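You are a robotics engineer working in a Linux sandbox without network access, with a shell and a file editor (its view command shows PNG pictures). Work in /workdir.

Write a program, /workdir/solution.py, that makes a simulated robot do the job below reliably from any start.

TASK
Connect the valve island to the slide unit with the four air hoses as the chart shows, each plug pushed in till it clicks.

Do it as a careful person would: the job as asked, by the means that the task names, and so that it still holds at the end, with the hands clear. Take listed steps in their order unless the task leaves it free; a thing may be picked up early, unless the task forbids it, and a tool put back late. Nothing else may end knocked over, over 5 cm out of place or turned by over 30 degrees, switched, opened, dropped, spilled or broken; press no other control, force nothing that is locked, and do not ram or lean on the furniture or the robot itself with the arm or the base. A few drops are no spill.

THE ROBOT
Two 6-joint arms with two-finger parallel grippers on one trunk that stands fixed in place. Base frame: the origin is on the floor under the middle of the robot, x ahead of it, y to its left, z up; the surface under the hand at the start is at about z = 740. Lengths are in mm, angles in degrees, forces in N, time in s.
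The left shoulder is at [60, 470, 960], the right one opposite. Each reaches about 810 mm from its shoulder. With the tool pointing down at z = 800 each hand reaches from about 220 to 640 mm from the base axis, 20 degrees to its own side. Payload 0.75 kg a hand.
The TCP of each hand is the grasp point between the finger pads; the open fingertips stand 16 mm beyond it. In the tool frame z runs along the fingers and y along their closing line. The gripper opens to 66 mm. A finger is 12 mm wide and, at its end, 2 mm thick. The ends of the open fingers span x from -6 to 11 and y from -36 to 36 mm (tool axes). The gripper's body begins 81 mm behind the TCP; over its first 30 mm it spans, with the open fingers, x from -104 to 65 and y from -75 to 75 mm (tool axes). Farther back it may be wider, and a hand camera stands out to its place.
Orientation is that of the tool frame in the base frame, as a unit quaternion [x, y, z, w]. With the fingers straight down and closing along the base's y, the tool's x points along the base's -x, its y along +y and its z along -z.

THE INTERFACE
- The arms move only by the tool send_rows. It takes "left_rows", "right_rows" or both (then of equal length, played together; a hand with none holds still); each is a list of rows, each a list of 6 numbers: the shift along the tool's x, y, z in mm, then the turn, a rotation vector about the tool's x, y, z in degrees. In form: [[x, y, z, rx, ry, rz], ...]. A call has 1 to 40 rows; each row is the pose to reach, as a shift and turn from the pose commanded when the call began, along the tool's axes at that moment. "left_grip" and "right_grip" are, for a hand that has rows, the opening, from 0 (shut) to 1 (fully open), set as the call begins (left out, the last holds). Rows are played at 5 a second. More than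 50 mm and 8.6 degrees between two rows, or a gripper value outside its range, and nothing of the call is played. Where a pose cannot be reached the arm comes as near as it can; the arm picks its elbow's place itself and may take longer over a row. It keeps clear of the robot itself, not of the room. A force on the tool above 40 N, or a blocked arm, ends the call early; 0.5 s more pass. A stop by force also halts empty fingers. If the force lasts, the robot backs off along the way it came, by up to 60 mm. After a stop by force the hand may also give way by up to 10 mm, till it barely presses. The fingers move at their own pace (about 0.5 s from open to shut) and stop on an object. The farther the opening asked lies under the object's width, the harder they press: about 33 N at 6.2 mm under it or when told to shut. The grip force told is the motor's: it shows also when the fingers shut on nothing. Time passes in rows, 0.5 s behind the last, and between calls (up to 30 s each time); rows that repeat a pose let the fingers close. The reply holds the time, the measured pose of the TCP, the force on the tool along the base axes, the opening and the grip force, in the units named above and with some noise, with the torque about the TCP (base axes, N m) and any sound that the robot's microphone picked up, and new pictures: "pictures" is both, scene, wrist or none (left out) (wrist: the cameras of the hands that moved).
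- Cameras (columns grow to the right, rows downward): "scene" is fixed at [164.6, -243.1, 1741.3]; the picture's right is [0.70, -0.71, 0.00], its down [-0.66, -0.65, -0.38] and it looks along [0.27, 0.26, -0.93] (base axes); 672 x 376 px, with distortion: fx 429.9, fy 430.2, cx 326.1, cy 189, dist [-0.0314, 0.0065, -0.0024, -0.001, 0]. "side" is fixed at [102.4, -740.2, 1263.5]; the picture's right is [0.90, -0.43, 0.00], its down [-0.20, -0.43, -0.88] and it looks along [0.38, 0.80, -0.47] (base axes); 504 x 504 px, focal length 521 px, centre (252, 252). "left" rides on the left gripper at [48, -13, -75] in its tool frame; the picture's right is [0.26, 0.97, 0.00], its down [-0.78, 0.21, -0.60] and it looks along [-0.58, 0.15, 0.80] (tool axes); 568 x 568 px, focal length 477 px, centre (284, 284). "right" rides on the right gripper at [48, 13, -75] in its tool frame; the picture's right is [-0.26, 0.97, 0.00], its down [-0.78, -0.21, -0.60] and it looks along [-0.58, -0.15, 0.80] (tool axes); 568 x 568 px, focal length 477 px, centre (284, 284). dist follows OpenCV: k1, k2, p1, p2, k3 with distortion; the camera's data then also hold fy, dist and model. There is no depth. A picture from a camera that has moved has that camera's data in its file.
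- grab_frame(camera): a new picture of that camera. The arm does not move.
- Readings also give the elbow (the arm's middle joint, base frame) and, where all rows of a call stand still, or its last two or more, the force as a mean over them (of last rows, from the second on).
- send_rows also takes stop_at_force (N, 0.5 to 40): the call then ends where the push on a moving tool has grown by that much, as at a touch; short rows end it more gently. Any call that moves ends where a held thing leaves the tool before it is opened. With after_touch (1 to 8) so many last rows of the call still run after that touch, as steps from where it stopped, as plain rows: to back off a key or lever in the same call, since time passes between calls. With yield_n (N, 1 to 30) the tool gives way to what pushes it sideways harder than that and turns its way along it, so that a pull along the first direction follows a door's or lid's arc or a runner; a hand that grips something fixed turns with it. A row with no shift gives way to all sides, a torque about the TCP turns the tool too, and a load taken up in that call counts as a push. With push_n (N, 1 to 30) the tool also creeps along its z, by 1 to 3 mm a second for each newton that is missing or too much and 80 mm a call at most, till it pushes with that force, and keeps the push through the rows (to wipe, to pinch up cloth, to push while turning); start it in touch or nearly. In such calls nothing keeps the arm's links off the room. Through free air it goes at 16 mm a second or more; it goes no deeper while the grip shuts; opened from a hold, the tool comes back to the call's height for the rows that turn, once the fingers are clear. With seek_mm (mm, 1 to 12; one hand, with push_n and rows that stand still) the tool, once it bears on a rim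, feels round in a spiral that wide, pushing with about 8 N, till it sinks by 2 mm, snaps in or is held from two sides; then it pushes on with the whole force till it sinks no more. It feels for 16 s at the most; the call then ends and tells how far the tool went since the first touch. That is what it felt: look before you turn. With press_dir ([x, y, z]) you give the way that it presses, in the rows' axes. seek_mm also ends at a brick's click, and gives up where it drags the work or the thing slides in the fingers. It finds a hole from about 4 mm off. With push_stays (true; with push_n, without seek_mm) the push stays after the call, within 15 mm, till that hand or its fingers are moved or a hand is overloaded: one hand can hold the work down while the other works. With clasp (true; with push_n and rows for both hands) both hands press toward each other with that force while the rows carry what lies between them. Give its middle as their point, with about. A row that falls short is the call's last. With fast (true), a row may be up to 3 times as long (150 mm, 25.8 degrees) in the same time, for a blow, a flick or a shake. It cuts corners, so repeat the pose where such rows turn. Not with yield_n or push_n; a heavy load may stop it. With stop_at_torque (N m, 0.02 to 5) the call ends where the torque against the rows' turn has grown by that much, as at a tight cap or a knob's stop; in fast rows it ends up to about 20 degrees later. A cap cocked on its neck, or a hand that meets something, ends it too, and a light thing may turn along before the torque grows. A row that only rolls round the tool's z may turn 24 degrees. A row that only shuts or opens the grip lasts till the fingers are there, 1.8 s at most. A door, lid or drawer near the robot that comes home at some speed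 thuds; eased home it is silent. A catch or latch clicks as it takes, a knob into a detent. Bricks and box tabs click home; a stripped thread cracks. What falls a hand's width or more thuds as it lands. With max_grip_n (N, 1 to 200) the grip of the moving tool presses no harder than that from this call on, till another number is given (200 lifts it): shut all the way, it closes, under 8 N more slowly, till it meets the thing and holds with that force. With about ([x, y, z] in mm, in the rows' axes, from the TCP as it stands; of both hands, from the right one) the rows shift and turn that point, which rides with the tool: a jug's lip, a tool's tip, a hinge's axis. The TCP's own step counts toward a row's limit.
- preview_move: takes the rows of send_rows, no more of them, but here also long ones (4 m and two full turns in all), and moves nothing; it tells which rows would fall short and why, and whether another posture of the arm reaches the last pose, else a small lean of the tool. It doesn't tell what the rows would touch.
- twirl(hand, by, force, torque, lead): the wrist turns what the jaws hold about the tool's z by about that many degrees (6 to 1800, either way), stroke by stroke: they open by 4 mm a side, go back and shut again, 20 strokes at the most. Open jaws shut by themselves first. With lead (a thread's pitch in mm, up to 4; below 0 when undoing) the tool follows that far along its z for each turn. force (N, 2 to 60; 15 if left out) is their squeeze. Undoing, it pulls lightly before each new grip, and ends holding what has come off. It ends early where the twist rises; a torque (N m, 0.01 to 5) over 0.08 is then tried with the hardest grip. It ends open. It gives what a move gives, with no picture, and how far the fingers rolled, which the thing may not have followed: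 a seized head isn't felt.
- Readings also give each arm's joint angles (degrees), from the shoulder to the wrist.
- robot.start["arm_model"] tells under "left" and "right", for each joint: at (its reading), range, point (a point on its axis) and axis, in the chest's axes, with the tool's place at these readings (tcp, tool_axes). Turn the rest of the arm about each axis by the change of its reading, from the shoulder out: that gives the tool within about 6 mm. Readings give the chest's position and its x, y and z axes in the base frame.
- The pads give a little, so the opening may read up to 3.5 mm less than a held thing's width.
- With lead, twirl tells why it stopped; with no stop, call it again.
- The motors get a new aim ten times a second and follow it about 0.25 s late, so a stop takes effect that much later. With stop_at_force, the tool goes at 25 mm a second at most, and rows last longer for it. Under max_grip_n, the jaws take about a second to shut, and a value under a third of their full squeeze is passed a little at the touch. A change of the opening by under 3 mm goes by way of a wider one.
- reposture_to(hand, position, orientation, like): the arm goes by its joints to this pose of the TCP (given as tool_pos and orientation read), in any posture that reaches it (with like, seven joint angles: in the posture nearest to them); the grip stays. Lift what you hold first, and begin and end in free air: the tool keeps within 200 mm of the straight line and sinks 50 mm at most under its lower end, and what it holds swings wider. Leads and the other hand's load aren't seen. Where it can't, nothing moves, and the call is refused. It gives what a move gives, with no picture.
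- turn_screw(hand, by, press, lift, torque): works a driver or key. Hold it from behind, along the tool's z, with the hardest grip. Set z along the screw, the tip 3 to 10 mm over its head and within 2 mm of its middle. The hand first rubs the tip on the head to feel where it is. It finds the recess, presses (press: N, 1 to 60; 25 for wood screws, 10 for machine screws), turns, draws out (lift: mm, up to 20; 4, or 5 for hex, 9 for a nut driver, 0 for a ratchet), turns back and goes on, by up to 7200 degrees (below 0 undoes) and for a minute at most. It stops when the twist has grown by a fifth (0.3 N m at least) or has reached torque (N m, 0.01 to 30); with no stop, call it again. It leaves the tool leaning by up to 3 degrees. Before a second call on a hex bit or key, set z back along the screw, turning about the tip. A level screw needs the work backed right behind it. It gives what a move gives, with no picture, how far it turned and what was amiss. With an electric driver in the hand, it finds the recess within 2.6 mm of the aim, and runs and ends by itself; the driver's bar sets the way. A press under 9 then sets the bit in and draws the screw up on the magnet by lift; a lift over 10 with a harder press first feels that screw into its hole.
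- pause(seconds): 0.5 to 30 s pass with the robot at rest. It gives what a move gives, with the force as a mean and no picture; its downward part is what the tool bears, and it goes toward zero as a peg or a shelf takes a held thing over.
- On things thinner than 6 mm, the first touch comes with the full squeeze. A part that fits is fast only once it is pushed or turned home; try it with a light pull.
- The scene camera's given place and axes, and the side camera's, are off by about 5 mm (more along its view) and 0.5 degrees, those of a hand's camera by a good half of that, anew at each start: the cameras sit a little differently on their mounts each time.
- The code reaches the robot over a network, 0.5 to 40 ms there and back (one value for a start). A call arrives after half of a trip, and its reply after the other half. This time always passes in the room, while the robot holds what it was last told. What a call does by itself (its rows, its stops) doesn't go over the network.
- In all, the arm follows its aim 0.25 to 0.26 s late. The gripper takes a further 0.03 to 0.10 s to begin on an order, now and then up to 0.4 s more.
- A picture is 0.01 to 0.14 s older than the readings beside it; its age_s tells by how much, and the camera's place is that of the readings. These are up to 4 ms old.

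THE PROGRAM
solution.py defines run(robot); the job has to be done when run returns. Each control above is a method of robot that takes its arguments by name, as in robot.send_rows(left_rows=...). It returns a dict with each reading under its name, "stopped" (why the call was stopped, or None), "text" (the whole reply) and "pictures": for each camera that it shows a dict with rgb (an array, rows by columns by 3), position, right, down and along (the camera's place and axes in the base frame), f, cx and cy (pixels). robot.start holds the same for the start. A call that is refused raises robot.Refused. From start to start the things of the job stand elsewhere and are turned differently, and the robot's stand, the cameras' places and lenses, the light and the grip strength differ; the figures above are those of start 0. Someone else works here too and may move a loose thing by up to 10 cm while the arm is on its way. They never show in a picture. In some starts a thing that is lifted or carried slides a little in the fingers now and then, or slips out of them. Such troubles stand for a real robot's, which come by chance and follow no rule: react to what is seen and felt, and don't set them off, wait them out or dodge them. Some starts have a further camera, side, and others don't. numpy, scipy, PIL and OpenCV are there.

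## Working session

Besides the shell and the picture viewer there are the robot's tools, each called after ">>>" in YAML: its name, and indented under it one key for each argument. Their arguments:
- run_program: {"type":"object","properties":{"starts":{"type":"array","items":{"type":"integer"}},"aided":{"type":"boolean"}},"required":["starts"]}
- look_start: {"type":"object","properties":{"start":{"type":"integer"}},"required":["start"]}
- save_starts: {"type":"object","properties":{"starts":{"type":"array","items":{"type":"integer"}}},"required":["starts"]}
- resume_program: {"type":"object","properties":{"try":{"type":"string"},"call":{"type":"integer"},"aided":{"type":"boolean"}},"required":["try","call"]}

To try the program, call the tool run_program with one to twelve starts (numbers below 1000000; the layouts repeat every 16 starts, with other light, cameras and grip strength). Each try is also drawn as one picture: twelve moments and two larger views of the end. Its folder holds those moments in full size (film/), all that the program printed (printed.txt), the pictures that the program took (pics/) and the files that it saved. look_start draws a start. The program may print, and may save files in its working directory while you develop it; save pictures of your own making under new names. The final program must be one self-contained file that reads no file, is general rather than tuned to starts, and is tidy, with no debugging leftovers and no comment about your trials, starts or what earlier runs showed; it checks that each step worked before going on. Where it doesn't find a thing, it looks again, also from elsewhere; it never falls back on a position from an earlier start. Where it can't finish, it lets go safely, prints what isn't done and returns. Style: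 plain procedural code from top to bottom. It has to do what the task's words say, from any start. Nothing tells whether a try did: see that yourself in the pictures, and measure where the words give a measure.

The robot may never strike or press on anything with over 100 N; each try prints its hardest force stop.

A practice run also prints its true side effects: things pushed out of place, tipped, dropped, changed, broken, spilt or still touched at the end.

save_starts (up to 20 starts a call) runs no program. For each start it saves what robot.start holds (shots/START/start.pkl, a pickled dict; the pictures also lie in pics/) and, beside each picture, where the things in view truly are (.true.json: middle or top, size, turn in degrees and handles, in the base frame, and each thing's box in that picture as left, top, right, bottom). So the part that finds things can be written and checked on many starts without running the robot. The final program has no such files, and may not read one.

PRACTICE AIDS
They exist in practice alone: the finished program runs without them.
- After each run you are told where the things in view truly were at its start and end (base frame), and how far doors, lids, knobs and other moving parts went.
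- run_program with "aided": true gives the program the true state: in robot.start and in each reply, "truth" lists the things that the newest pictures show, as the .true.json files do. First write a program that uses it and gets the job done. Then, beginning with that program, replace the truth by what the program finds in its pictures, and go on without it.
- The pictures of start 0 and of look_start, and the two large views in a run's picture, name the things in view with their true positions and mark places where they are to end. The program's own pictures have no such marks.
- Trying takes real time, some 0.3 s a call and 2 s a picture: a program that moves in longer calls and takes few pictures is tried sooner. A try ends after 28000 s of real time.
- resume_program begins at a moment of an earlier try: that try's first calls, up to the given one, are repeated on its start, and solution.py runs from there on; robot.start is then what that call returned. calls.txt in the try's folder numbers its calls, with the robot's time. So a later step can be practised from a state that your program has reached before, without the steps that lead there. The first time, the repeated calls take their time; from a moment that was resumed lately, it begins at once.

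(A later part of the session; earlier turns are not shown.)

>>> run_program:
  starts: [112,113,114,115,116,117,118,119,120,121,122,123]
  aided: false

```text
start 112: the program ran to its end; ended at 601 s after 242 calls; force stops 0; side effects: none; picture: runs/028_start112/film.png
truly, at the start (base frame, mm): blue air hose middle [426.0, 57.0, 743.0]; blue plug middle [389.0, 349.0, 746.0], turned -172.0 degrees; blue plug middle [489.0, -231.0, 746.0], turned -153.0 degrees; yellow air hose middle [276.0, -18.0, 743.0]; yellow plug middle [282.0, 279.0, 746.0], turned 175.0 degrees; yellow plug middle [271.0, -316.0, 746.0], turned 175.0 degrees; red air hose middle [487.0, 20.0, 743.0]; red plug middle [533.0, 314.0, 746.0], turned 166.0 degrees; red plug middle [428.0, -271.0, 746.0], turned 171.0 degrees; green air hose middle [327.0, -20.0, 743.0]; green plug middle [326.0, 277.0, 746.0], turned 176.0 degrees; green plug middle [328.0, -317.0, 746.0], turned 177.0 degrees
truly, at the end (base frame, mm): blue air hose middle [410.0, -61.0, 756.0]; blue plug middle [518.0, 151.0, 780.0], turned -64.0 degrees; blue plug middle [517.0, -251.0, 780.0], turned 90.0 degrees; yellow air hose middle [380.0, -46.0, 758.0]; yellow plug middle [517.0, 107.0, 780.0], turned -71.0 degrees; yellow plug middle [517.0, -207.0, 780.0], turned -93.0 degrees; red air hose middle [455.0, 1.0, 753.0]; red plug middle [518.0, 63.0, 780.0], turned -87.0 degrees; red plug middle [517.0, -119.0, 780.0], turned 118.0 degrees; green air hose middle [368.0, -68.0, 754.0]; green plug middle [517.0, 19.0, 780.0], turned -90.0 degrees; green plug middle [517.0, -163.0, 780.0], turned 117.0 degrees

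start 113: the program ran to its end; ended at 660 s after 268 calls; force stops 0; side effects: none; picture: runs/028_start113/film.png
truly, at the start (base frame, mm): blue air hose middle [425.0, 15.0, 743.0]; blue plug middle [399.0, 308.0, 746.0], turned 180.0 degrees; blue plug middle [478.0, -275.0, 746.0], turned -172.0 degrees; yellow air hose middle [281.0, -116.0, 743.0]; yellow plug middle [269.0, 181.0, 746.0], turned 178.0 degrees; yellow plug middle [294.0, -413.0, 746.0], turned 179.0 degrees; red air hose middle [362.0, -7.0, 743.0]; red plug middle [316.0, 287.0, 746.0], turned -172.0 degrees; red plug middle [407.0, -301.0, 746.0], turned -149.0 degrees; green air hose middle [408.0, -160.0, 743.0]; green plug middle [457.0, 132.0, 746.0], turned 174.0 degrees; green plug middle [358.0, -454.0, 746.0], turned 170.0 degrees
truly, at the end (base frame, mm): blue air hose middle [414.0, -83.0, 754.0]; blue plug middle [517.0, 101.0, 780.0], turned -48.0 degrees; blue plug middle [517.0, -301.0, 780.0], turned 91.0 degrees; yellow air hose middle [379.0, -96.0, 758.0]; yellow plug middle [517.0, 57.0, 780.0], turned -87.0 degrees; yellow plug middle [517.0, -257.0, 780.0], turned -92.0 degrees; red air hose middle [367.0, -83.0, 755.0]; red plug middle [517.0, 13.0, 780.0], turned -88.0 degrees; red plug middle [517.0, -169.0, 780.0], turned -104.0 degrees; green air hose middle [451.0, -147.0, 753.0]; green plug middle [517.0, -31.0, 780.0], turned -81.0 degrees; green plug middle [517.0, -213.0, 779.0], turned -94.0 degrees

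start 114: the program ran to its end; ended at 637 s after 243 calls; force stops 0; side effects: none; picture: runs/028_start114/film.png
truly, at the start (base frame, mm): blue air hose middle [429.0, -75.0, 743.0]; blue plug middle [486.0, 217.0, 746.0], turned 159.0 degrees; blue plug middle [373.0, -367.0, 746.0], turned 160.0 degrees; yellow air hose middle [290.0, -91.0, 743.0]; yellow plug middle [317.0, 206.0, 746.0], turned 171.0 degrees; yellow plug middle [264.0, -387.0, 746.0], turned 171.0 degrees; red air hose middle [419.0, -218.0, 743.0]; red plug middle [501.0, 66.0, 746.0], turned 149.0 degrees; red plug middle [372.0, -511.0, 746.0], turned 168.0 degrees; green air hose middle [347.0, -216.0, 743.0]; green plug middle [387.0, 79.0, 746.0], turned 168.0 degrees; green plug middle [308.0, -511.0, 746.0], turned 169.0 degrees
truly, at the end (base frame, mm): blue air hose middle [400.0, -194.0, 754.0]; blue plug middle [517.0, 1.0, 780.0], turned -89.0 degrees; blue plug middle [517.0, -401.0, 780.0], turned -91.0 degrees; yellow air hose middle [379.0, -197.0, 758.0]; yellow plug middle [517.0, -43.0, 780.0], turned -87.0 degrees; yellow plug middle [517.0, -357.0, 780.0], turned -92.0 degrees; red air hose middle [369.0, -189.0, 756.0]; red plug middle [517.0, -87.0, 780.0], turned 90.0 degrees; red plug middle [517.0, -269.0, 780.0], turned 89.0 degrees; green air hose middle [368.0, -218.0, 755.0]; green plug middle [517.0, -131.0, 780.0], turned 18.0 degrees; green plug middle [517.0, -313.0, 780.0], turned 93.0 degrees

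start 115: the program ran to its end; ended at 629 s after 249 calls; force stops 0; side effects: none; picture: runs/028_start115/film.png
truly, at the start (base frame, mm): blue air hose middle [454.0, -71.0, 744.0]; blue plug middle [434.0, 225.0, 746.0], turned -176.0 degrees; blue plug middle [460.0, -367.0, 747.0], turned -91.0 degrees; yellow air hose middle [318.0, -180.0, 743.0]; yellow plug middle [277.0, 115.0, 746.0], turned -176.0 degrees; yellow plug middle [361.0, -474.0, 746.0], turned -176.0 degrees; red air hose middle [452.0, -188.0, 743.0]; red plug middle [432.0, 107.0, 746.0], turned -130.0 degrees; red plug middle [476.0, -483.0, 746.0], turned -179.0 degrees; green air hose middle [335.0, -48.0, 743.0]; green plug middle [279.0, 244.0, 746.0], turned -173.0 degrees; green plug middle [392.0, -340.0, 746.0], turned -173.0 degrees
truly, at the end (base frame, mm): blue air hose middle [399.0, -150.0, 755.0]; blue plug middle [517.0, 51.0, 780.0], turned -71.0 degrees; blue plug middle [517.0, -351.0, 779.0], turned -124.0 degrees; yellow air hose middle [380.0, -148.0, 758.0]; yellow plug middle [517.0, 7.0, 780.0], turned -90.0 degrees; yellow plug middle [517.0, -307.0, 780.0], turned 92.0 degrees; red air hose middle [401.0, -187.0, 755.0]; red plug middle [517.0, -37.0, 780.0], turned 90.0 degrees; red plug middle [517.0, -219.0, 780.0], turned -124.0 degrees; green air hose middle [368.0, -172.0, 755.0]; green plug middle [517.0, -81.0, 780.0], turned -89.0 degrees; green plug middle [517.0, -263.0, 780.0], turned 93.0 degrees

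start 116: the program ran to its end; ended at 760 s after 299 calls; force stops 0; side effects: none; picture: runs/028_start116/film.png
truly, at the start (base frame, mm): blue air hose middle [516.0, -81.0, 743.0]; blue plug middle [483.0, 215.0, 746.0], turned -171.0 degrees; blue plug middle [549.0, -376.0, 746.0], turned -176.0 degrees; yellow air hose middle [337.0, -27.0, 743.0]; yellow plug middle [320.0, 270.0, 746.0], turned 179.0 degrees; yellow plug middle [354.0, -324.0, 746.0], turned 180.0 degrees; red air hose middle [543.0, -182.0, 743.0]; red plug middle [509.0, 113.0, 747.0], turned -82.0 degrees; red plug middle [582.0, -476.0, 746.0], turned -178.0 degrees; green air hose middle [488.0, -44.0, 743.0]; green plug middle [546.0, 245.0, 746.0], turned 170.0 degrees; green plug middle [452.0, -336.0, 746.0], turned 172.0 degrees
truly, at the end (base frame, mm): blue air hose middle [460.0, -133.0, 755.0]; blue plug middle [567.0, 51.0, 780.0], turned -87.0 degrees; blue plug middle [567.0, -351.0, 780.0], turned 92.0 degrees; yellow air hose middle [430.0, -146.0, 758.0]; yellow plug middle [567.0, 7.0, 780.0], turned -91.0 degrees; yellow plug middle [567.0, -307.0, 780.0], turned 89.0 degrees; red air hose middle [500.0, -175.0, 754.0]; red plug middle [567.0, -37.0, 780.0], turned 87.0 degrees; red plug middle [567.0, -219.0, 780.0], turned -86.0 degrees; green air hose middle [419.0, -157.0, 753.0]; green plug middle [567.0, -81.0, 780.0], turned -89.0 degrees; green plug middle [567.0, -263.0, 780.0], turned -94.0 degrees

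start 117: the program ran to its end; ended at 657 s after 260 calls; force stops 0; side effects: none; picture: runs/028_start117/film.png
truly, at the start (base frame, mm): blue air hose middle [417.0, -69.0, 744.0]; blue plug middle [459.0, 223.0, 746.0], turned 175.0 degrees; blue plug middle [378.0, -361.0, 747.0], turned -105.0 degrees; yellow air hose middle [310.0, -30.0, 743.0]; yellow plug middle [344.0, 266.0, 746.0], turned 169.0 degrees; yellow plug middle [276.0, -325.0, 746.0], turned 170.0 degrees; red air hose middle [410.0, -151.0, 743.0]; red plug middle [438.0, 140.0, 747.0], turned -86.0 degrees; red plug middle [375.0, -443.0, 746.0], turned 169.0 degrees; green air hose middle [350.0, -136.0, 743.0]; green plug middle [390.0, 159.0, 746.0], turned 168.0 degrees; green plug middle [310.0, -431.0, 746.0], turned 169.0 degrees
truly, at the end (base frame, mm): blue air hose middle [401.0, -107.0, 758.0]; blue plug middle [517.0, 101.0, 780.0], turned 83.0 degrees; blue plug middle [517.0, -301.0, 779.0], turned 101.0 degrees; yellow air hose middle [389.0, -114.0, 757.0]; yellow plug middle [517.0, 57.0, 780.0], turned -80.0 degrees; yellow plug middle [517.0, -257.0, 780.0], turned 93.0 degrees; red air hose middle [382.0, -124.0, 755.0]; red plug middle [517.0, 13.0, 780.0], turned 88.0 degrees; red plug middle [517.0, -169.0, 780.0], turned -134.0 degrees; green air hose middle [367.0, -126.0, 756.0]; green plug middle [517.0, -31.0, 780.0], turned -89.0 degrees; green plug middle [517.0, -213.0, 780.0], turned -107.0 degrees

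start 118: the program ran to its end; ended at 656 s after 259 calls; force stops 0; side effects: none; picture: runs/028_start118/film.png
truly, at the start (base frame, mm): blue air hose middle [403.0, -103.0, 743.0]; blue plug middle [405.0, 194.0, 746.0], turned 174.0 degrees; blue plug middle [402.0, -400.0, 746.0], turned 173.0 degrees; yellow air hose middle [354.0, -255.0, 744.0]; yellow plug middle [273.0, 30.0, 747.0], turned -66.0 degrees; yellow plug middle [415.0, -545.0, 746.0], turned 177.0 degrees; red air hose middle [380.0, -217.0, 743.0]; red plug middle [389.0, 79.0, 746.0], turned 171.0 degrees; red plug middle [360.0, -510.0, 746.0], turned -168.0 degrees; green air hose middle [299.0, -39.0, 743.0]; green plug middle [338.0, 255.0, 746.0], turned 173.0 degrees; green plug middle [261.0, -334.0, 746.0], turned 169.0 degrees; hose chart middle [697.0, -136.0, 873.0], turned -91.0 degrees
truly, at the end (base frame, mm): blue air hose middle [349.0, -147.0, 754.0]; blue plug middle [467.0, 51.0, 780.0], turned -89.0 degrees; blue plug middle [467.0, -351.0, 779.0], turned -176.0 degrees; yellow air hose middle [330.0, -148.0, 758.0]; yellow plug middle [467.0, 7.0, 780.0], turned 90.0 degrees; yellow plug middle [467.0, -307.0, 780.0], turned 91.0 degrees; red air hose middle [317.0, -136.0, 757.0]; red plug middle [467.0, -37.0, 780.0], turned -83.0 degrees; red plug middle [467.0, -219.0, 780.0], turned -93.0 degrees; green air hose middle [319.0, -158.0, 755.0]; green plug middle [467.0, -81.0, 780.0], turned 89.0 degrees; green plug middle [467.0, -263.0, 780.0], turned -91.0 degrees

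start 119: the program ran to its end; ended at 647 s after 257 calls; force stops 0; side effects: none; picture: runs/028_start119/film.png
truly, at the start (base frame, mm): blue air hose middle [373.0, -28.0, 743.0]; blue plug middle [393.0, 268.0, 746.0], turned 177.0 degrees; blue plug middle [352.0, -325.0, 746.0], turned 173.0 degrees; yellow air hose middle [323.0, -95.0, 743.0]; yellow plug middle [325.0, 202.0, 746.0], turned 175.0 degrees; yellow plug middle [321.0, -393.0, 746.0], turned 176.0 degrees; red air hose middle [534.0, -206.0, 743.0]; red plug middle [471.0, 85.0, 746.0], turned -178.0 degrees; red plug middle [602.0, -496.0, 746.0], turned -174.0 degrees; green air hose middle [382.0, -156.0, 743.0]; green plug middle [351.0, 137.0, 747.0], turned -73.0 degrees; green plug middle [386.0, -453.0, 746.0], turned 165.0 degrees
truly, at the end (base frame, mm): blue air hose middle [449.0, -150.0, 757.0]; blue plug middle [568.0, 51.0, 780.0], turned -90.0 degrees; blue plug middle [567.0, -351.0, 780.0], turned 92.0 degrees; yellow air hose middle [429.0, -148.0, 759.0]; yellow plug middle [567.0, 7.0, 780.0], turned -89.0 degrees; yellow plug middle [567.0, -307.0, 780.0], turned 87.0 degrees; red air hose middle [423.0, -158.0, 755.0]; red plug middle [567.0, -37.0, 780.0], turned 90.0 degrees; red plug middle [567.0, -219.0, 780.0], turned 90.0 degrees; green air hose middle [420.0, -179.0, 755.0]; green plug middle [567.0, -81.0, 780.0], turned 89.0 degrees; green plug middle [567.0, -263.0, 780.0], turned 92.0 degrees

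start 120: the program ran to its end; ended at 703 s after 282 calls; force stops 0; side effects: none; picture: runs/028_start120/film.png
truly, at the start (base frame, mm): blue air hose middle [388.0, 23.0, 743.0]; blue plug middle [332.0, 314.0, 746.0], turned -163.0 degrees; blue plug middle [447.0, -267.0, 746.0], turned -167.0 degrees; yellow air hose middle [254.0, -136.0, 743.0]; yellow plug middle [229.0, 160.0, 746.0], turned -179.0 degrees; yellow plug middle [280.0, -432.0, 746.0], turned -179.0 degrees; red air hose middle [402.0, -62.0, 743.0]; red plug middle [432.0, 233.0, 746.0], turned -179.0 degrees; red plug middle [369.0, -357.0, 746.0], turned 180.0 degrees; green air hose middle [267.0, 5.0, 743.0]; green plug middle [234.0, 301.0, 746.0], turned -178.0 degrees; green plug middle [301.0, -290.0, 746.0], turned -177.0 degrees
truly, at the end (base frame, mm): blue air hose middle [350.0, -49.0, 756.0]; blue plug middle [468.0, 151.0, 780.0], turned -104.0 degrees; blue plug middle [467.0, -251.0, 780.0], turned -91.0 degrees; yellow air hose middle [330.0, -46.0, 757.0]; yellow plug middle [467.0, 107.0, 780.0], turned -89.0 degrees; yellow plug middle [467.0, -207.0, 780.0], turned -100.0 degrees; red air hose middle [318.0, -27.0, 756.0]; red plug middle [467.0, 63.0, 780.0], turned 90.0 degrees; red plug middle [467.0, -119.0, 780.0], turned -147.0 degrees; green air hose middle [317.0, -63.0, 756.0]; green plug middle [467.0, 19.0, 780.0], turned -90.0 degrees; green plug middle [467.0, -163.0, 780.0], turned -94.0 degrees

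start 121: the program ran to its end; ended at 691 s after 260 calls; force stops 0; side effects: none; picture: runs/028_start121/film.png
truly, at the start (base frame, mm): blue air hose middle [353.0, -284.0, 743.0]; blue plug middle [346.0, 14.0, 746.0], turned 178.0 degrees; blue plug middle [362.0, -581.0, 746.0], turned 178.0 degrees; yellow air hose middle [284.0, -313.0, 743.0]; yellow plug middle [250.0, -17.0, 746.0], turned -177.0 degrees; yellow plug middle [318.0, -608.0, 746.0], turned -177.0 degrees; red air hose middle [334.0, -132.0, 743.0]; red plug middle [326.0, 165.0, 746.0], turned 178.0 degrees; red plug middle [343.0, -429.0, 746.0], turned 178.0 degrees; green air hose middle [384.0, -152.0, 743.0]; green plug middle [362.0, 145.0, 746.0], turned -180.0 degrees; green plug middle [406.0, -448.0, 746.0], turned -179.0 degrees
truly, at the end (base frame, mm): blue air hose middle [354.0, -215.0, 756.0]; blue plug middle [467.0, 1.0, 780.0], turned -90.0 degrees; blue plug middle [467.0, -401.0, 780.0], turned -91.0 degrees; yellow air hose middle [359.0, -231.0, 759.0]; yellow plug middle [467.0, -43.0, 780.0], turned -89.0 degrees; yellow plug middle [467.0, -357.0, 780.0], turned 90.0 degrees; red air hose middle [317.0, -171.0, 756.0]; red plug middle [467.0, -87.0, 780.0], turned -86.0 degrees; red plug middle [467.0, -269.0, 780.0], turned 94.0 degrees; green air hose middle [387.0, -242.0, 755.0]; green plug middle [467.0, -131.0, 780.0], turned 89.0 degrees; green plug middle [467.0, -313.0, 780.0], turned 92.0 degrees

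start 122: the program ran to its end; ended at 724 s after 287 calls; force stops 0; side effects: none; picture: runs/028_start122/film.png
truly, at the start (base frame, mm): blue air hose middle [431.0, -146.0, 743.0]; blue plug middle [358.0, 142.0, 746.0], turned -139.0 degrees; blue plug middle [508.0, -434.0, 746.0], turned -175.0 degrees; yellow air hose middle [379.0, -80.0, 743.0]; yellow plug middle [418.0, 213.0, 746.0], turned 179.0 degrees; yellow plug middle [348.0, -375.0, 746.0], turned 174.0 degrees; red air hose middle [424.0, -228.0, 744.0]; red plug middle [383.0, 67.0, 747.0], turned -85.0 degrees; red plug middle [465.0, -522.0, 746.0], turned 180.0 degrees; green air hose middle [300.0, -192.0, 743.0]; green plug middle [294.0, 105.0, 746.0], turned 177.0 degrees; green plug middle [306.0, -489.0, 746.0], turned 177.0 degrees
truly, at the end (base frame, mm): blue air hose middle [399.0, -197.0, 757.0]; blue plug middle [517.0, 1.0, 780.0], turned -90.0 degrees; blue plug middle [517.0, -401.0, 780.0], turned -91.0 degrees; yellow air hose middle [380.0, -197.0, 755.0]; yellow plug middle [517.0, -43.0, 779.0], turned -87.0 degrees; yellow plug middle [517.0, -357.0, 780.0], turned 92.0 degrees; red air hose middle [386.0, -221.0, 759.0]; red plug middle [517.0, -87.0, 779.0], turned -87.0 degrees; red plug middle [517.0, -269.0, 780.0], turned 97.0 degrees; green air hose middle [366.0, -219.0, 757.0]; green plug middle [517.0, -131.0, 780.0], turned -65.0 degrees; green plug middle [517.0, -313.0, 780.0], turned -90.0 degrees

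start 123: the program ran to its end; ended at 844 s after 327 calls; force stops 0; side effects: none; picture: runs/028_start123/film.png
truly, at the start (base frame, mm): blue air hose middle [520.0, -189.0, 743.0]; blue plug middle [506.0, 108.0, 746.0], turned -177.0 degrees; blue plug middle [536.0, -486.0, 746.0], turned -174.0 degrees; yellow air hose middle [369.0, -80.0, 743.0]; yellow plug middle [419.0, 213.0, 746.0], turned 167.0 degrees; yellow plug middle [321.0, -374.0, 746.0], turned 167.0 degrees; red air hose middle [500.0, -30.0, 743.0]; red plug middle [475.0, 265.0, 746.0], turned -178.0 degrees; red plug middle [550.0, -322.0, 746.0], turned -176.0 degrees; green air hose middle [441.0, -240.0, 743.0]; green plug middle [452.0, 57.0, 746.0], turned 174.0 degrees; green plug middle [430.0, -537.0, 746.0], turned 174.0 degrees
truly, at the end (base frame, mm): blue air hose middle [453.0, -150.0, 756.0]; blue plug middle [567.0, 51.0, 780.0], turned 90.0 degrees; blue plug middle [567.0, -351.0, 780.0], turned 90.0 degrees; yellow air hose middle [431.0, -144.0, 756.0]; yellow plug middle [567.0, 7.0, 780.0], turned -89.0 degrees; yellow plug middle [567.0, -307.0, 780.0], turned 92.0 degrees; red air hose middle [487.0, -78.0, 753.0]; red plug middle [567.0, -37.0, 780.0], turned -89.0 degrees; red plug middle [567.0, -219.0, 780.0], turned -100.0 degrees; green air hose middle [418.0, -167.0, 755.0]; green plug middle [567.0, -81.0, 780.0], turned -61.0 degrees; green plug middle [567.0, -263.0, 780.0], turned 92.0 degrees
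```

```bash
cd /workdir; md5sum solution.py final_v4.py; for d in runs/028_*; do echo "$d: printed=[$(cat $d/printed.txt | head -c 300)]"; done; ls runs/028_start123 runs/028_start123/film; head -5 runs/028_start123/calls.txt | cut -c1-250; grep -ci "snap\|click" runs/028_*/calls.txt
```

```text
f3cfdb8684797f7caa73d50464020294  solution.py
f3cfdb8684797f7caa73d50464020294  final_v4.py
runs/028_start112: printed=[]
runs/028_start113: printed=[]
runs/028_start114: printed=[]
runs/028_start115: printed=[]
runs/028_start116: printed=[]
runs/028_start117: printed=[]
runs/028_start118: printed=[]
runs/028_start119: printed=[]
runs/028_start120: printed=[]
runs/028_start121: printed=[]
runs/028_start122: printed=[]
runs/028_start123: printed=[]
runs/028_start123:
calls.txt
film
film.png
pics
printed.txt
solution.py

runs/028_start123/film:
00_0s.png
01_28s.png
02_80s.png
03_110s.png
04_159s.png
05_198s.png
06_279s.png
07_353s.png
08_488s.png
09_604s.png
10_788s.png
11_844s.png
1 0.8 s reposture_to
2 1.5 s reposture_to
3 4.5 s send_rows
4 7.2 s send_rows
5 11.1 s send_rows
runs/028_start112/calls.txt:0
runs/028_start113/calls.txt:0
runs/028_start114/calls.txt:0
runs/028_start115/calls.txt:0
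runs/028_start116/calls.txt:0
runs/028_start117/calls.txt:0
runs/028_start118/calls.txt:0
runs/028_start119/calls.txt:0
runs/028_start120/calls.txt:0
runs/028_start121/calls.txt:0
runs/028_start122/calls.txt:0
runs/028_start123/calls.txt:0
```

View /workdir/runs/028_start123/film.png

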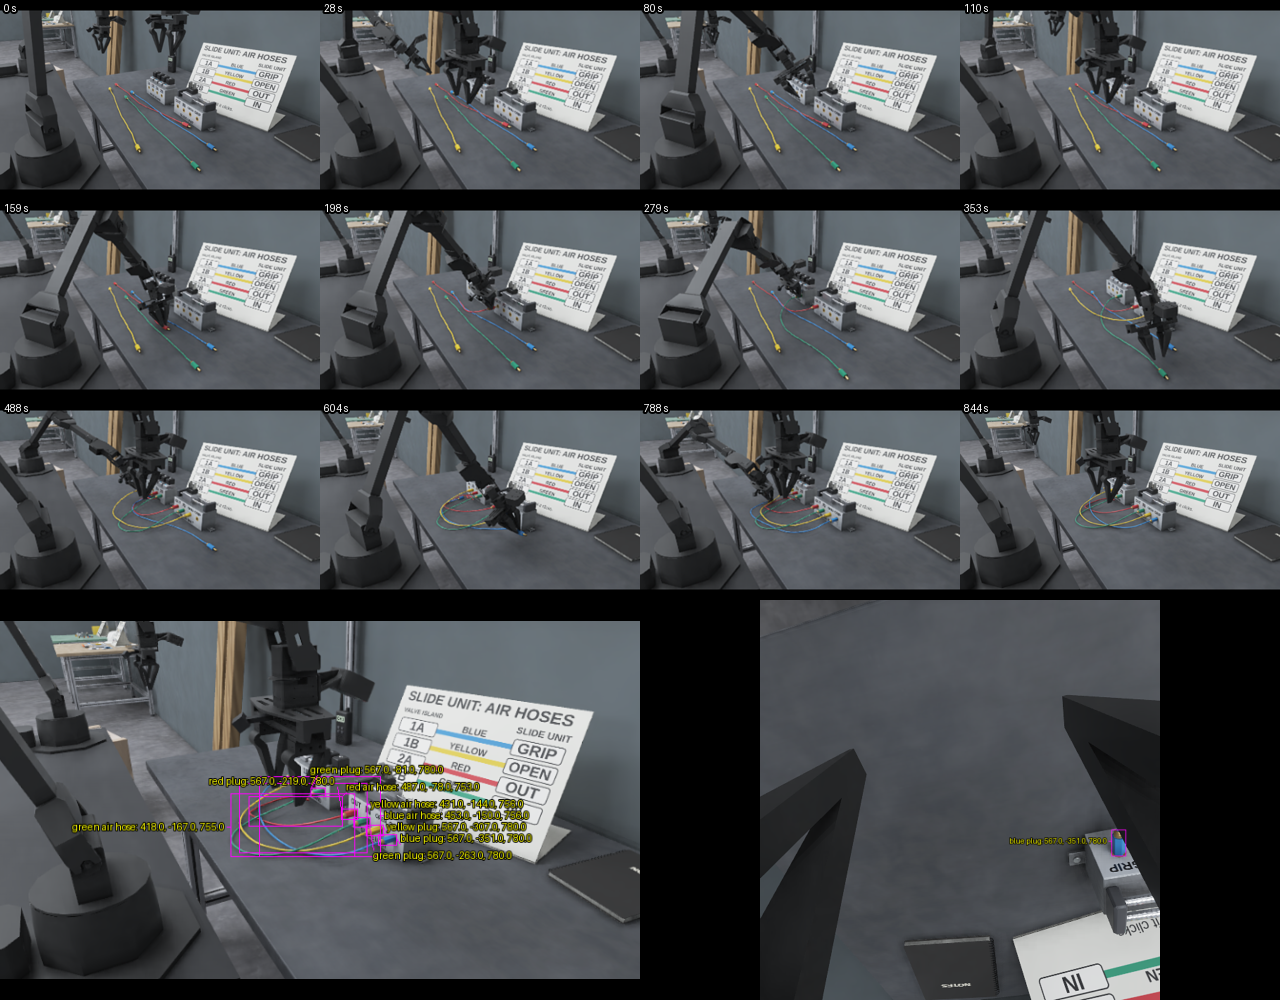

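>>> run_program:
  starts: [124,125,126,127,1000,2001,3002,4003,5005,6010,70011,800009]
  aided: false

```text
start 124: the program ran to its end; ended at 668 s after 267 calls; force stops 0; side effects: none; picture: runs/029_start124/film.png
truly, at the start (base frame, mm): blue air hose middle [420.0, -108.0, 743.0]; blue plug middle [483.0, 182.0, 746.0], turned 176.0 degrees; blue plug middle [361.0, -398.0, 746.0], turned 171.0 degrees; yellow air hose middle [272.0, -108.0, 743.0]; yellow plug middle [277.0, 190.0, 746.0], turned 175.0 degrees; yellow plug middle [269.0, -405.0, 746.0], turned 176.0 degrees; red air hose middle [456.0, -47.0, 743.0]; red plug middle [459.0, 250.0, 746.0], turned 175.0 degrees; red plug middle [469.0, -344.0, 746.0], turned -178.0 degrees; green air hose middle [447.0, -195.0, 743.0]; green plug middle [504.0, 93.0, 746.0], turned 180.0 degrees; green plug middle [393.0, -486.0, 746.0], turned 173.0 degrees; hose chart middle [767.0, -237.0, 873.0], turned -101.0 degrees
truly, at the end (base frame, mm): blue air hose middle [398.0, -96.0, 759.0]; blue plug middle [517.0, 101.0, 779.0], turned 88.0 degrees; blue plug middle [517.0, -301.0, 780.0], turned 89.0 degrees; yellow air hose middle [386.0, -106.0, 758.0]; yellow plug middle [517.0, 57.0, 780.0], turned 77.0 degrees; yellow plug middle [517.0, -257.0, 780.0], turned 96.0 degrees; red air hose middle [370.0, -92.0, 755.0]; red plug middle [517.0, 13.0, 780.0], turned -89.0 degrees; red plug middle [517.0, -169.0, 780.0], turned 91.0 degrees; green air hose middle [402.0, -112.0, 754.0]; green plug middle [517.0, -31.0, 780.0], turned 89.0 degrees; green plug middle [517.0, -213.0, 780.0], turned -121.0 degrees

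start 125: the program ran to its end; ended at 652 s after 260 calls; force stops 0; side effects: none; picture: runs/029_start125/film.png
truly, at the start (base frame, mm): blue air hose middle [387.0, -222.0, 743.0]; blue plug middle [359.0, 74.0, 746.0], turned -177.0 degrees; blue plug middle [415.0, -518.0, 746.0], turned -176.0 degrees; yellow air hose middle [324.0, -60.0, 743.0]; yellow plug middle [317.0, 234.0, 746.0], turned -180.0 degrees; yellow plug middle [243.0, -336.0, 746.0], turned 140.0 degrees; red air hose middle [479.0, -80.0, 743.0]; red plug middle [476.0, 218.0, 746.0], turned 177.0 degrees; red plug middle [482.0, -377.0, 746.0], turned 177.0 degrees; green air hose middle [426.0, -85.0, 743.0]; green plug middle [414.0, 212.0, 746.0], turned 178.0 degrees; green plug middle [439.0, -382.0, 746.0], turned 179.0 degrees
truly, at the end (base frame, mm): blue air hose middle [400.0, -148.0, 757.0]; blue plug middle [517.0, 51.0, 780.0], turned 89.0 degrees; blue plug middle [517.0, -351.0, 780.0], turned 90.0 degrees; yellow air hose middle [452.0, -86.0, 767.0]; yellow plug middle [517.0, 7.0, 780.0], turned -90.0 degrees; yellow plug middle [517.0, -306.0, 780.0], turned 88.0 degrees; red air hose middle [370.0, -141.0, 752.0]; red plug middle [517.0, -37.0, 780.0], turned 89.0 degrees; red plug middle [517.0, -219.0, 780.0], turned 91.0 degrees; green air hose middle [367.0, -164.0, 758.0]; green plug middle [517.0, -81.0, 780.0], turned -90.0 degrees; green plug middle [517.0, -263.0, 780.0], turned -92.0 degrees

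start 126: the program ran to its end; ended at 651 s after 261 calls; force stops 0; side effects: none; picture: runs/029_start126/film.png
truly, at the start (base frame, mm): blue air hose middle [315.0, -96.0, 744.0]; blue plug middle [331.0, 199.0, 746.0], turned -177.0 degrees; blue plug middle [308.0, -392.0, 746.0], turned 175.0 degrees; yellow air hose middle [231.0, -83.0, 743.0]; yellow plug middle [219.0, 214.0, 746.0], turned 178.0 degrees; yellow plug middle [243.0, -380.0, 746.0], turned 179.0 degrees; red air hose middle [325.0, -18.0, 743.0]; red plug middle [313.0, 275.0, 746.0], turned 162.0 degrees; red plug middle [352.0, -313.0, 746.0], turned -175.0 degrees; green air hose middle [316.0, 2.0, 743.0]; green plug middle [364.0, 290.0, 746.0], turned -178.0 degrees; green plug middle [276.0, -290.0, 746.0], turned 171.0 degrees; hose chart middle [675.0, -77.0, 873.0], turned -98.0 degrees
truly, at the end (base frame, mm): blue air hose middle [350.0, -47.0, 757.0]; blue plug middle [467.0, 151.0, 780.0], turned 13.0 degrees; blue plug middle [467.0, -251.0, 780.0], turned 88.0 degrees; yellow air hose middle [329.0, -47.0, 759.0]; yellow plug middle [467.0, 107.0, 780.0], turned -88.0 degrees; yellow plug middle [467.0, -207.0, 780.0], turned -90.0 degrees; red air hose middle [326.0, 5.0, 755.0]; red plug middle [467.0, 63.0, 780.0], turned -90.0 degrees; red plug middle [467.0, -119.0, 780.0], turned -139.0 degrees; green air hose middle [318.0, -62.0, 754.0]; green plug middle [467.0, 19.0, 780.0], turned -44.0 degrees; green plug middle [467.0, -163.0, 780.0], turned -93.0 degrees

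start 127: the program ran to its end; ended at 611 s after 248 calls; force stops 0; side effects: none; picture: runs/029_start127/film.png
truly, at the start (base frame, mm): blue air hose middle [431.0, 43.0, 743.0]; blue plug middle [421.0, 340.0, 746.0], turned 178.0 degrees; blue plug middle [441.0, -254.0, 746.0], turned 178.0 degrees; yellow air hose middle [315.0, 56.0, 743.0]; yellow plug middle [327.0, 353.0, 746.0], turned 174.0 degrees; yellow plug middle [309.0, -241.0, 746.0], turned 172.0 degrees; red air hose middle [452.0, -82.0, 743.0]; red plug middle [444.0, 216.0, 746.0], turned 178.0 degrees; red plug middle [461.0, -379.0, 746.0], turned 178.0 degrees; green air hose middle [325.0, -68.0, 743.0]; green plug middle [315.0, 229.0, 747.0], turned -87.0 degrees; green plug middle [327.0, -366.0, 746.0], turned -179.0 degrees
truly, at the end (base frame, mm): blue air hose middle [406.0, -39.0, 757.0]; blue plug middle [517.0, 151.0, 780.0], turned -49.0 degrees; blue plug middle [517.0, -251.0, 780.0], turned 91.0 degrees; yellow air hose middle [380.0, -42.0, 757.0]; yellow plug middle [517.0, 107.0, 780.0], turned -86.0 degrees; yellow plug middle [517.0, -207.0, 780.0], turned -169.0 degrees; red air hose middle [380.0, -1.0, 755.0]; red plug middle [517.0, 63.0, 780.0], turned 89.0 degrees; red plug middle [517.0, -119.0, 780.0], turned -138.0 degrees; green air hose middle [370.0, -44.0, 758.0]; green plug middle [517.0, 19.0, 780.0], turned 91.0 degrees; green plug middle [517.0, -163.0, 780.0], turned -178.0 degrees

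start 1000: the program ran to its end; ended at 649 s after 255 calls; force stops 0; side effects: none; picture: runs/029_start1000/film.png
truly, at the start (base frame, mm): blue air hose middle [388.0, 23.0, 743.0]; blue plug middle [332.0, 314.0, 746.0], turned -163.0 degrees; blue plug middle [447.0, -267.0, 746.0], turned -167.0 degrees; yellow air hose middle [254.0, -136.0, 743.0]; yellow plug middle [229.0, 160.0, 746.0], turned -179.0 degrees; yellow plug middle [281.0, -432.0, 746.0], turned -179.0 degrees; red air hose middle [402.0, -62.0, 743.0]; red plug middle [432.0, 233.0, 746.0], turned -179.0 degrees; red plug middle [369.0, -356.0, 746.0], turned 180.0 degrees; green air hose middle [267.0, 5.0, 743.0]; green plug middle [234.0, 301.0, 746.0], turned -178.0 degrees; green plug middle [301.0, -290.0, 746.0], turned -177.0 degrees
truly, at the end (base frame, mm): blue air hose middle [350.0, -51.0, 755.0]; blue plug middle [467.0, 151.0, 780.0], turned -89.0 degrees; blue plug middle [467.0, -251.0, 779.0], turned 103.0 degrees; yellow air hose middle [330.0, -46.0, 757.0]; yellow plug middle [467.0, 107.0, 780.0], turned -89.0 degrees; yellow plug middle [467.0, -207.0, 780.0], turned -98.0 degrees; red air hose middle [319.0, -24.0, 756.0]; red plug middle [467.0, 63.0, 780.0], turned 90.0 degrees; red plug middle [467.0, -119.0, 780.0], turned -126.0 degrees; green air hose middle [317.0, -61.0, 756.0]; green plug middle [467.0, 19.0, 780.0], turned -90.0 degrees; green plug middle [467.0, -163.0, 779.0], turned -106.0 degrees

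start 2001: the program ran to its end; ended at 639 s after 260 calls; force stops 0; side effects: none; picture: runs/029_start2001/film.png
truly, at the start (base frame, mm): blue air hose middle [425.0, 15.0, 743.0]; blue plug middle [399.0, 308.0, 746.0], turned 180.0 degrees; blue plug middle [478.0, -275.0, 746.0], turned -172.0 degrees; yellow air hose middle [281.0, -116.0, 743.0]; yellow plug middle [269.0, 181.0, 746.0], turned 178.0 degrees; yellow plug middle [294.0, -413.0, 746.0], turned 179.0 degrees; red air hose middle [362.0, -7.0, 743.0]; red plug middle [316.0, 287.0, 746.0], turned -172.0 degrees; red plug middle [407.0, -301.0, 746.0], turned -149.0 degrees; green air hose middle [408.0, -161.0, 743.0]; green plug middle [457.0, 132.0, 746.0], turned 174.0 degrees; green plug middle [358.0, -454.0, 746.0], turned 170.0 degrees
truly, at the end (base frame, mm): blue air hose middle [422.0, -85.0, 753.0]; blue plug middle [517.0, 101.0, 780.0], turned 86.0 degrees; blue plug middle [517.0, -301.0, 780.0], turned 91.0 degrees; yellow air hose middle [379.0, -96.0, 757.0]; yellow plug middle [517.0, 57.0, 780.0], turned -87.0 degrees; yellow plug middle [517.0, -257.0, 779.0], turned -94.0 degrees; red air hose middle [367.0, -82.0, 754.0]; red plug middle [517.0, 13.0, 780.0], turned -85.0 degrees; red plug middle [517.0, -169.0, 780.0], turned -116.0 degrees; green air hose middle [459.0, -160.0, 753.0]; green plug middle [517.0, -31.0, 780.0], turned -73.0 degrees; green plug middle [517.0, -213.0, 780.0], turned -90.0 degrees

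start 3002: the program ran to its end; ended at 698 s after 273 calls; force stops 0; side effects: none; picture: runs/029_start3002/film.png
truly, at the start (base frame, mm): blue air hose middle [431.0, -146.0, 743.0]; blue plug middle [358.0, 142.0, 746.0], turned -139.0 degrees; blue plug middle [508.0, -434.0, 746.0], turned -175.0 degrees; yellow air hose middle [379.0, -80.0, 743.0]; yellow plug middle [418.0, 213.0, 746.0], turned 179.0 degrees; yellow plug middle [348.0, -375.0, 746.0], turned 174.0 degrees; red air hose middle [424.0, -228.0, 744.0]; red plug middle [383.0, 67.0, 747.0], turned -85.0 degrees; red plug middle [465.0, -522.0, 746.0], turned 180.0 degrees; green air hose middle [300.0, -192.0, 743.0]; green plug middle [294.0, 105.0, 746.0], turned 177.0 degrees; green plug middle [306.0, -489.0, 746.0], turned 177.0 degrees; hose chart middle [741.0, -303.0, 873.0], turned -77.0 degrees
truly, at the end (base frame, mm): blue air hose middle [425.0, -176.0, 755.0]; blue plug middle [517.0, 1.0, 780.0], turned -90.0 degrees; blue plug middle [517.0, -401.0, 779.0], turned -93.0 degrees; yellow air hose middle [385.0, -177.0, 754.0]; yellow plug middle [517.0, -43.0, 780.0], turned -91.0 degrees; yellow plug middle [517.0, -357.0, 780.0], turned 91.0 degrees; red air hose middle [456.0, -216.0, 757.0]; red plug middle [517.0, -87.0, 780.0], turned -133.0 degrees; red plug middle [517.0, -269.0, 780.0], turned 91.0 degrees; green air hose middle [367.0, -210.0, 755.0]; green plug middle [517.0, -131.0, 780.0], turned 32.0 degrees; green plug middle [517.0, -313.0, 780.0], turned -92.0 degrees

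start 4003: the program ran to its end; ended at 658 s after 266 calls; force stops 0; side effects: none; picture: runs/029_start4003/film.png
truly, at the start (base frame, mm): blue air hose middle [454.0, -71.0, 744.0]; blue plug middle [434.0, 225.0, 746.0], turned -176.0 degrees; blue plug middle [460.0, -367.0, 747.0], turned -91.0 degrees; yellow air hose middle [318.0, -180.0, 743.0]; yellow plug middle [277.0, 115.0, 746.0], turned -176.0 degrees; yellow plug middle [361.0, -474.0, 746.0], turned -176.0 degrees; red air hose middle [452.0, -188.0, 743.0]; red plug middle [432.0, 107.0, 746.0], turned -130.0 degrees; red plug middle [476.0, -483.0, 746.0], turned -179.0 degrees; green air hose middle [335.0, -48.0, 743.0]; green plug middle [279.0, 244.0, 746.0], turned -173.0 degrees; green plug middle [392.0, -340.0, 746.0], turned -173.0 degrees; hose chart middle [778.0, -222.0, 873.0], turned -70.0 degrees
truly, at the end (base frame, mm): blue air hose middle [399.0, -151.0, 755.0]; blue plug middle [517.0, 51.0, 780.0], turned -41.0 degrees; blue plug middle [517.0, -351.0, 779.0], turned 167.0 degrees; yellow air hose middle [380.0, -149.0, 758.0]; yellow plug middle [517.0, 7.0, 780.0], turned -94.0 degrees; yellow plug middle [517.0, -307.0, 780.0], turned 94.0 degrees; red air hose middle [403.0, -190.0, 755.0]; red plug middle [517.0, -37.0, 780.0], turned 90.0 degrees; red plug middle [517.0, -219.0, 780.0], turned 91.0 degrees; green air hose middle [368.0, -171.0, 755.0]; green plug middle [517.0, -81.0, 780.0], turned -89.0 degrees; green plug middle [517.0, -263.0, 780.0], turned -91.0 degrees

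start 5005: the program ran to its end; ended at 623 s after 243 calls; force stops 0; side effects: none; picture: runs/029_start5005/film.png
truly, at the start (base frame, mm): blue air hose middle [387.0, -222.0, 743.0]; blue plug middle [359.0, 74.0, 746.0], turned -177.0 degrees; blue plug middle [415.0, -518.0, 746.0], turned -176.0 degrees; yellow air hose middle [324.0, -60.0, 743.0]; yellow plug middle [316.0, 234.0, 746.0], turned -180.0 degrees; yellow plug middle [243.0, -336.0, 746.0], turned 140.0 degrees; red air hose middle [479.0, -80.0, 743.0]; red plug middle [476.0, 218.0, 746.0], turned 177.0 degrees; red plug middle [482.0, -377.0, 746.0], turned 177.0 degrees; green air hose middle [426.0, -85.0, 743.0]; green plug middle [414.0, 212.0, 746.0], turned 178.0 degrees; green plug middle [439.0, -382.0, 746.0], turned 179.0 degrees
truly, at the end (base frame, mm): blue air hose middle [401.0, -150.0, 755.0]; blue plug middle [517.0, 51.0, 780.0], turned 91.0 degrees; blue plug middle [517.0, -351.0, 780.0], turned 91.0 degrees; yellow air hose middle [396.0, -141.0, 755.0]; yellow plug middle [517.0, 7.0, 780.0], turned -92.0 degrees; yellow plug middle [517.0, -307.0, 780.0], turned 90.0 degrees; red air hose middle [368.0, -136.0, 756.0]; red plug middle [517.0, -37.0, 780.0], turned -89.0 degrees; red plug middle [517.0, -219.0, 780.0], turned 90.0 degrees; green air hose middle [366.0, -175.0, 757.0]; green plug middle [517.0, -81.0, 780.0], turned -88.0 degrees; green plug middle [517.0, -263.0, 780.0], turned 91.0 degrees

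start 6010: the program ran to its end; ended at 675 s after 259 calls; force stops 0; side effects: none; picture: runs/029_start6010/film.png
truly, at the start (base frame, mm): blue air hose middle [431.0, -146.0, 743.0]; blue plug middle [358.0, 142.0, 746.0], turned -139.0 degrees; blue plug middle [508.0, -434.0, 746.0], turned -175.0 degrees; yellow air hose middle [379.0, -80.0, 743.0]; yellow plug middle [418.0, 213.0, 746.0], turned 179.0 degrees; yellow plug middle [348.0, -375.0, 746.0], turned 174.0 degrees; red air hose middle [423.0, -228.0, 744.0]; red plug middle [383.0, 67.0, 747.0], turned -85.0 degrees; red plug middle [465.0, -522.0, 746.0], turned 180.0 degrees; green air hose middle [300.0, -192.0, 743.0]; green plug middle [294.0, 105.0, 746.0], turned 177.0 degrees; green plug middle [306.0, -490.0, 746.0], turned 177.0 degrees
truly, at the end (base frame, mm): blue air hose middle [441.0, -181.0, 755.0]; blue plug middle [517.0, 1.0, 780.0], turned -90.0 degrees; blue plug middle [517.0, -401.0, 780.0], turned -90.0 degrees; yellow air hose middle [386.0, -175.0, 754.0]; yellow plug middle [517.0, -43.0, 780.0], turned -90.0 degrees; yellow plug middle [517.0, -357.0, 780.0], turned 90.0 degrees; red air hose middle [466.0, -203.0, 757.0]; red plug middle [517.0, -87.0, 780.0], turned -92.0 degrees; red plug middle [517.0, -269.0, 780.0], turned -90.0 degrees; green air hose middle [368.0, -208.0, 755.0]; green plug middle [517.0, -131.0, 780.0], turned -34.0 degrees; green plug middle [517.0, -313.0, 780.0], turned 90.0 degrees

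start 70011: the program ran to its end; ended at 720 s after 281 calls; force stops 0; side effects: none; picture: runs/029_start70011/film.png
truly, at the start (base frame, mm): blue air hose middle [520.0, -189.0, 743.0]; blue plug middle [506.0, 108.0, 746.0], turned -177.0 degrees; blue plug middle [536.0, -486.0, 746.0], turned -174.0 degrees; yellow air hose middle [369.0, -80.0, 743.0]; yellow plug middle [419.0, 213.0, 746.0], turned 167.0 degrees; yellow plug middle [321.0, -374.0, 746.0], turned 167.0 degrees; red air hose middle [500.0, -30.0, 743.0]; red plug middle [475.0, 265.0, 746.0], turned -178.0 degrees; red plug middle [550.0, -322.0, 746.0], turned -176.0 degrees; green air hose middle [441.0, -240.0, 743.0]; green plug middle [452.0, 57.0, 746.0], turned 174.0 degrees; green plug middle [430.0, -537.0, 746.0], turned 174.0 degrees
truly, at the end (base frame, mm): blue air hose middle [460.0, -162.0, 754.0]; blue plug middle [567.0, 51.0, 780.0], turned 90.0 degrees; blue plug middle [567.0, -351.0, 780.0], turned 90.0 degrees; yellow air hose middle [430.0, -154.0, 756.0]; yellow plug middle [567.0, 7.0, 780.0], turned -90.0 degrees; yellow plug middle [567.0, -307.0, 780.0], turned 91.0 degrees; red air hose middle [506.0, -82.0, 759.0]; red plug middle [567.0, -37.0, 780.0], turned -90.0 degrees; red plug middle [567.0, -219.0, 780.0], turned -118.0 degrees; green air hose middle [418.0, -187.0, 755.0]; green plug middle [567.0, -81.0, 780.0], turned -60.0 degrees; green plug middle [567.0, -263.0, 780.0], turned 92.0 degrees

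start 800009: the program ran to its end; ended at 710 s after 274 calls; force stops 0; side effects: none; picture: runs/029_start800009/film.png
truly, at the start (base frame, mm): blue air hose middle [353.0, -284.0, 743.0]; blue plug middle [346.0, 14.0, 746.0], turned 178.0 degrees; blue plug middle [362.0, -581.0, 746.0], turned 178.0 degrees; yellow air hose middle [284.0, -313.0, 743.0]; yellow plug middle [250.0, -17.0, 746.0], turned -177.0 degrees; yellow plug middle [318.0, -608.0, 746.0], turned -177.0 degrees; red air hose middle [334.0, -132.0, 743.0]; red plug middle [326.0, 165.0, 746.0], turned 178.0 degrees; red plug middle [343.0, -429.0, 746.0], turned 178.0 degrees; green air hose middle [384.0, -152.0, 743.0]; green plug middle [362.0, 145.0, 746.0], turned -180.0 degrees; green plug middle [406.0, -448.0, 746.0], turned -179.0 degrees
truly, at the end (base frame, mm): blue air hose middle [349.0, -203.0, 755.0]; blue plug middle [467.0, 1.0, 780.0], turned -90.0 degrees; blue plug middle [467.0, -401.0, 779.0], turned -92.0 degrees; yellow air hose middle [329.0, -197.0, 756.0]; yellow plug middle [467.0, -43.0, 780.0], turned -89.0 degrees; yellow plug middle [467.0, -357.0, 780.0], turned -95.0 degrees; red air hose middle [317.0, -169.0, 759.0]; red plug middle [467.0, -87.0, 780.0], turned -88.0 degrees; red plug middle [467.0, -269.0, 780.0], turned 93.0 degrees; green air hose middle [317.0, -217.0, 755.0]; green plug middle [467.0, -131.0, 780.0], turned 88.0 degrees; green plug middle [467.0, -313.0, 780.0], turned 90.0 degrees
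```

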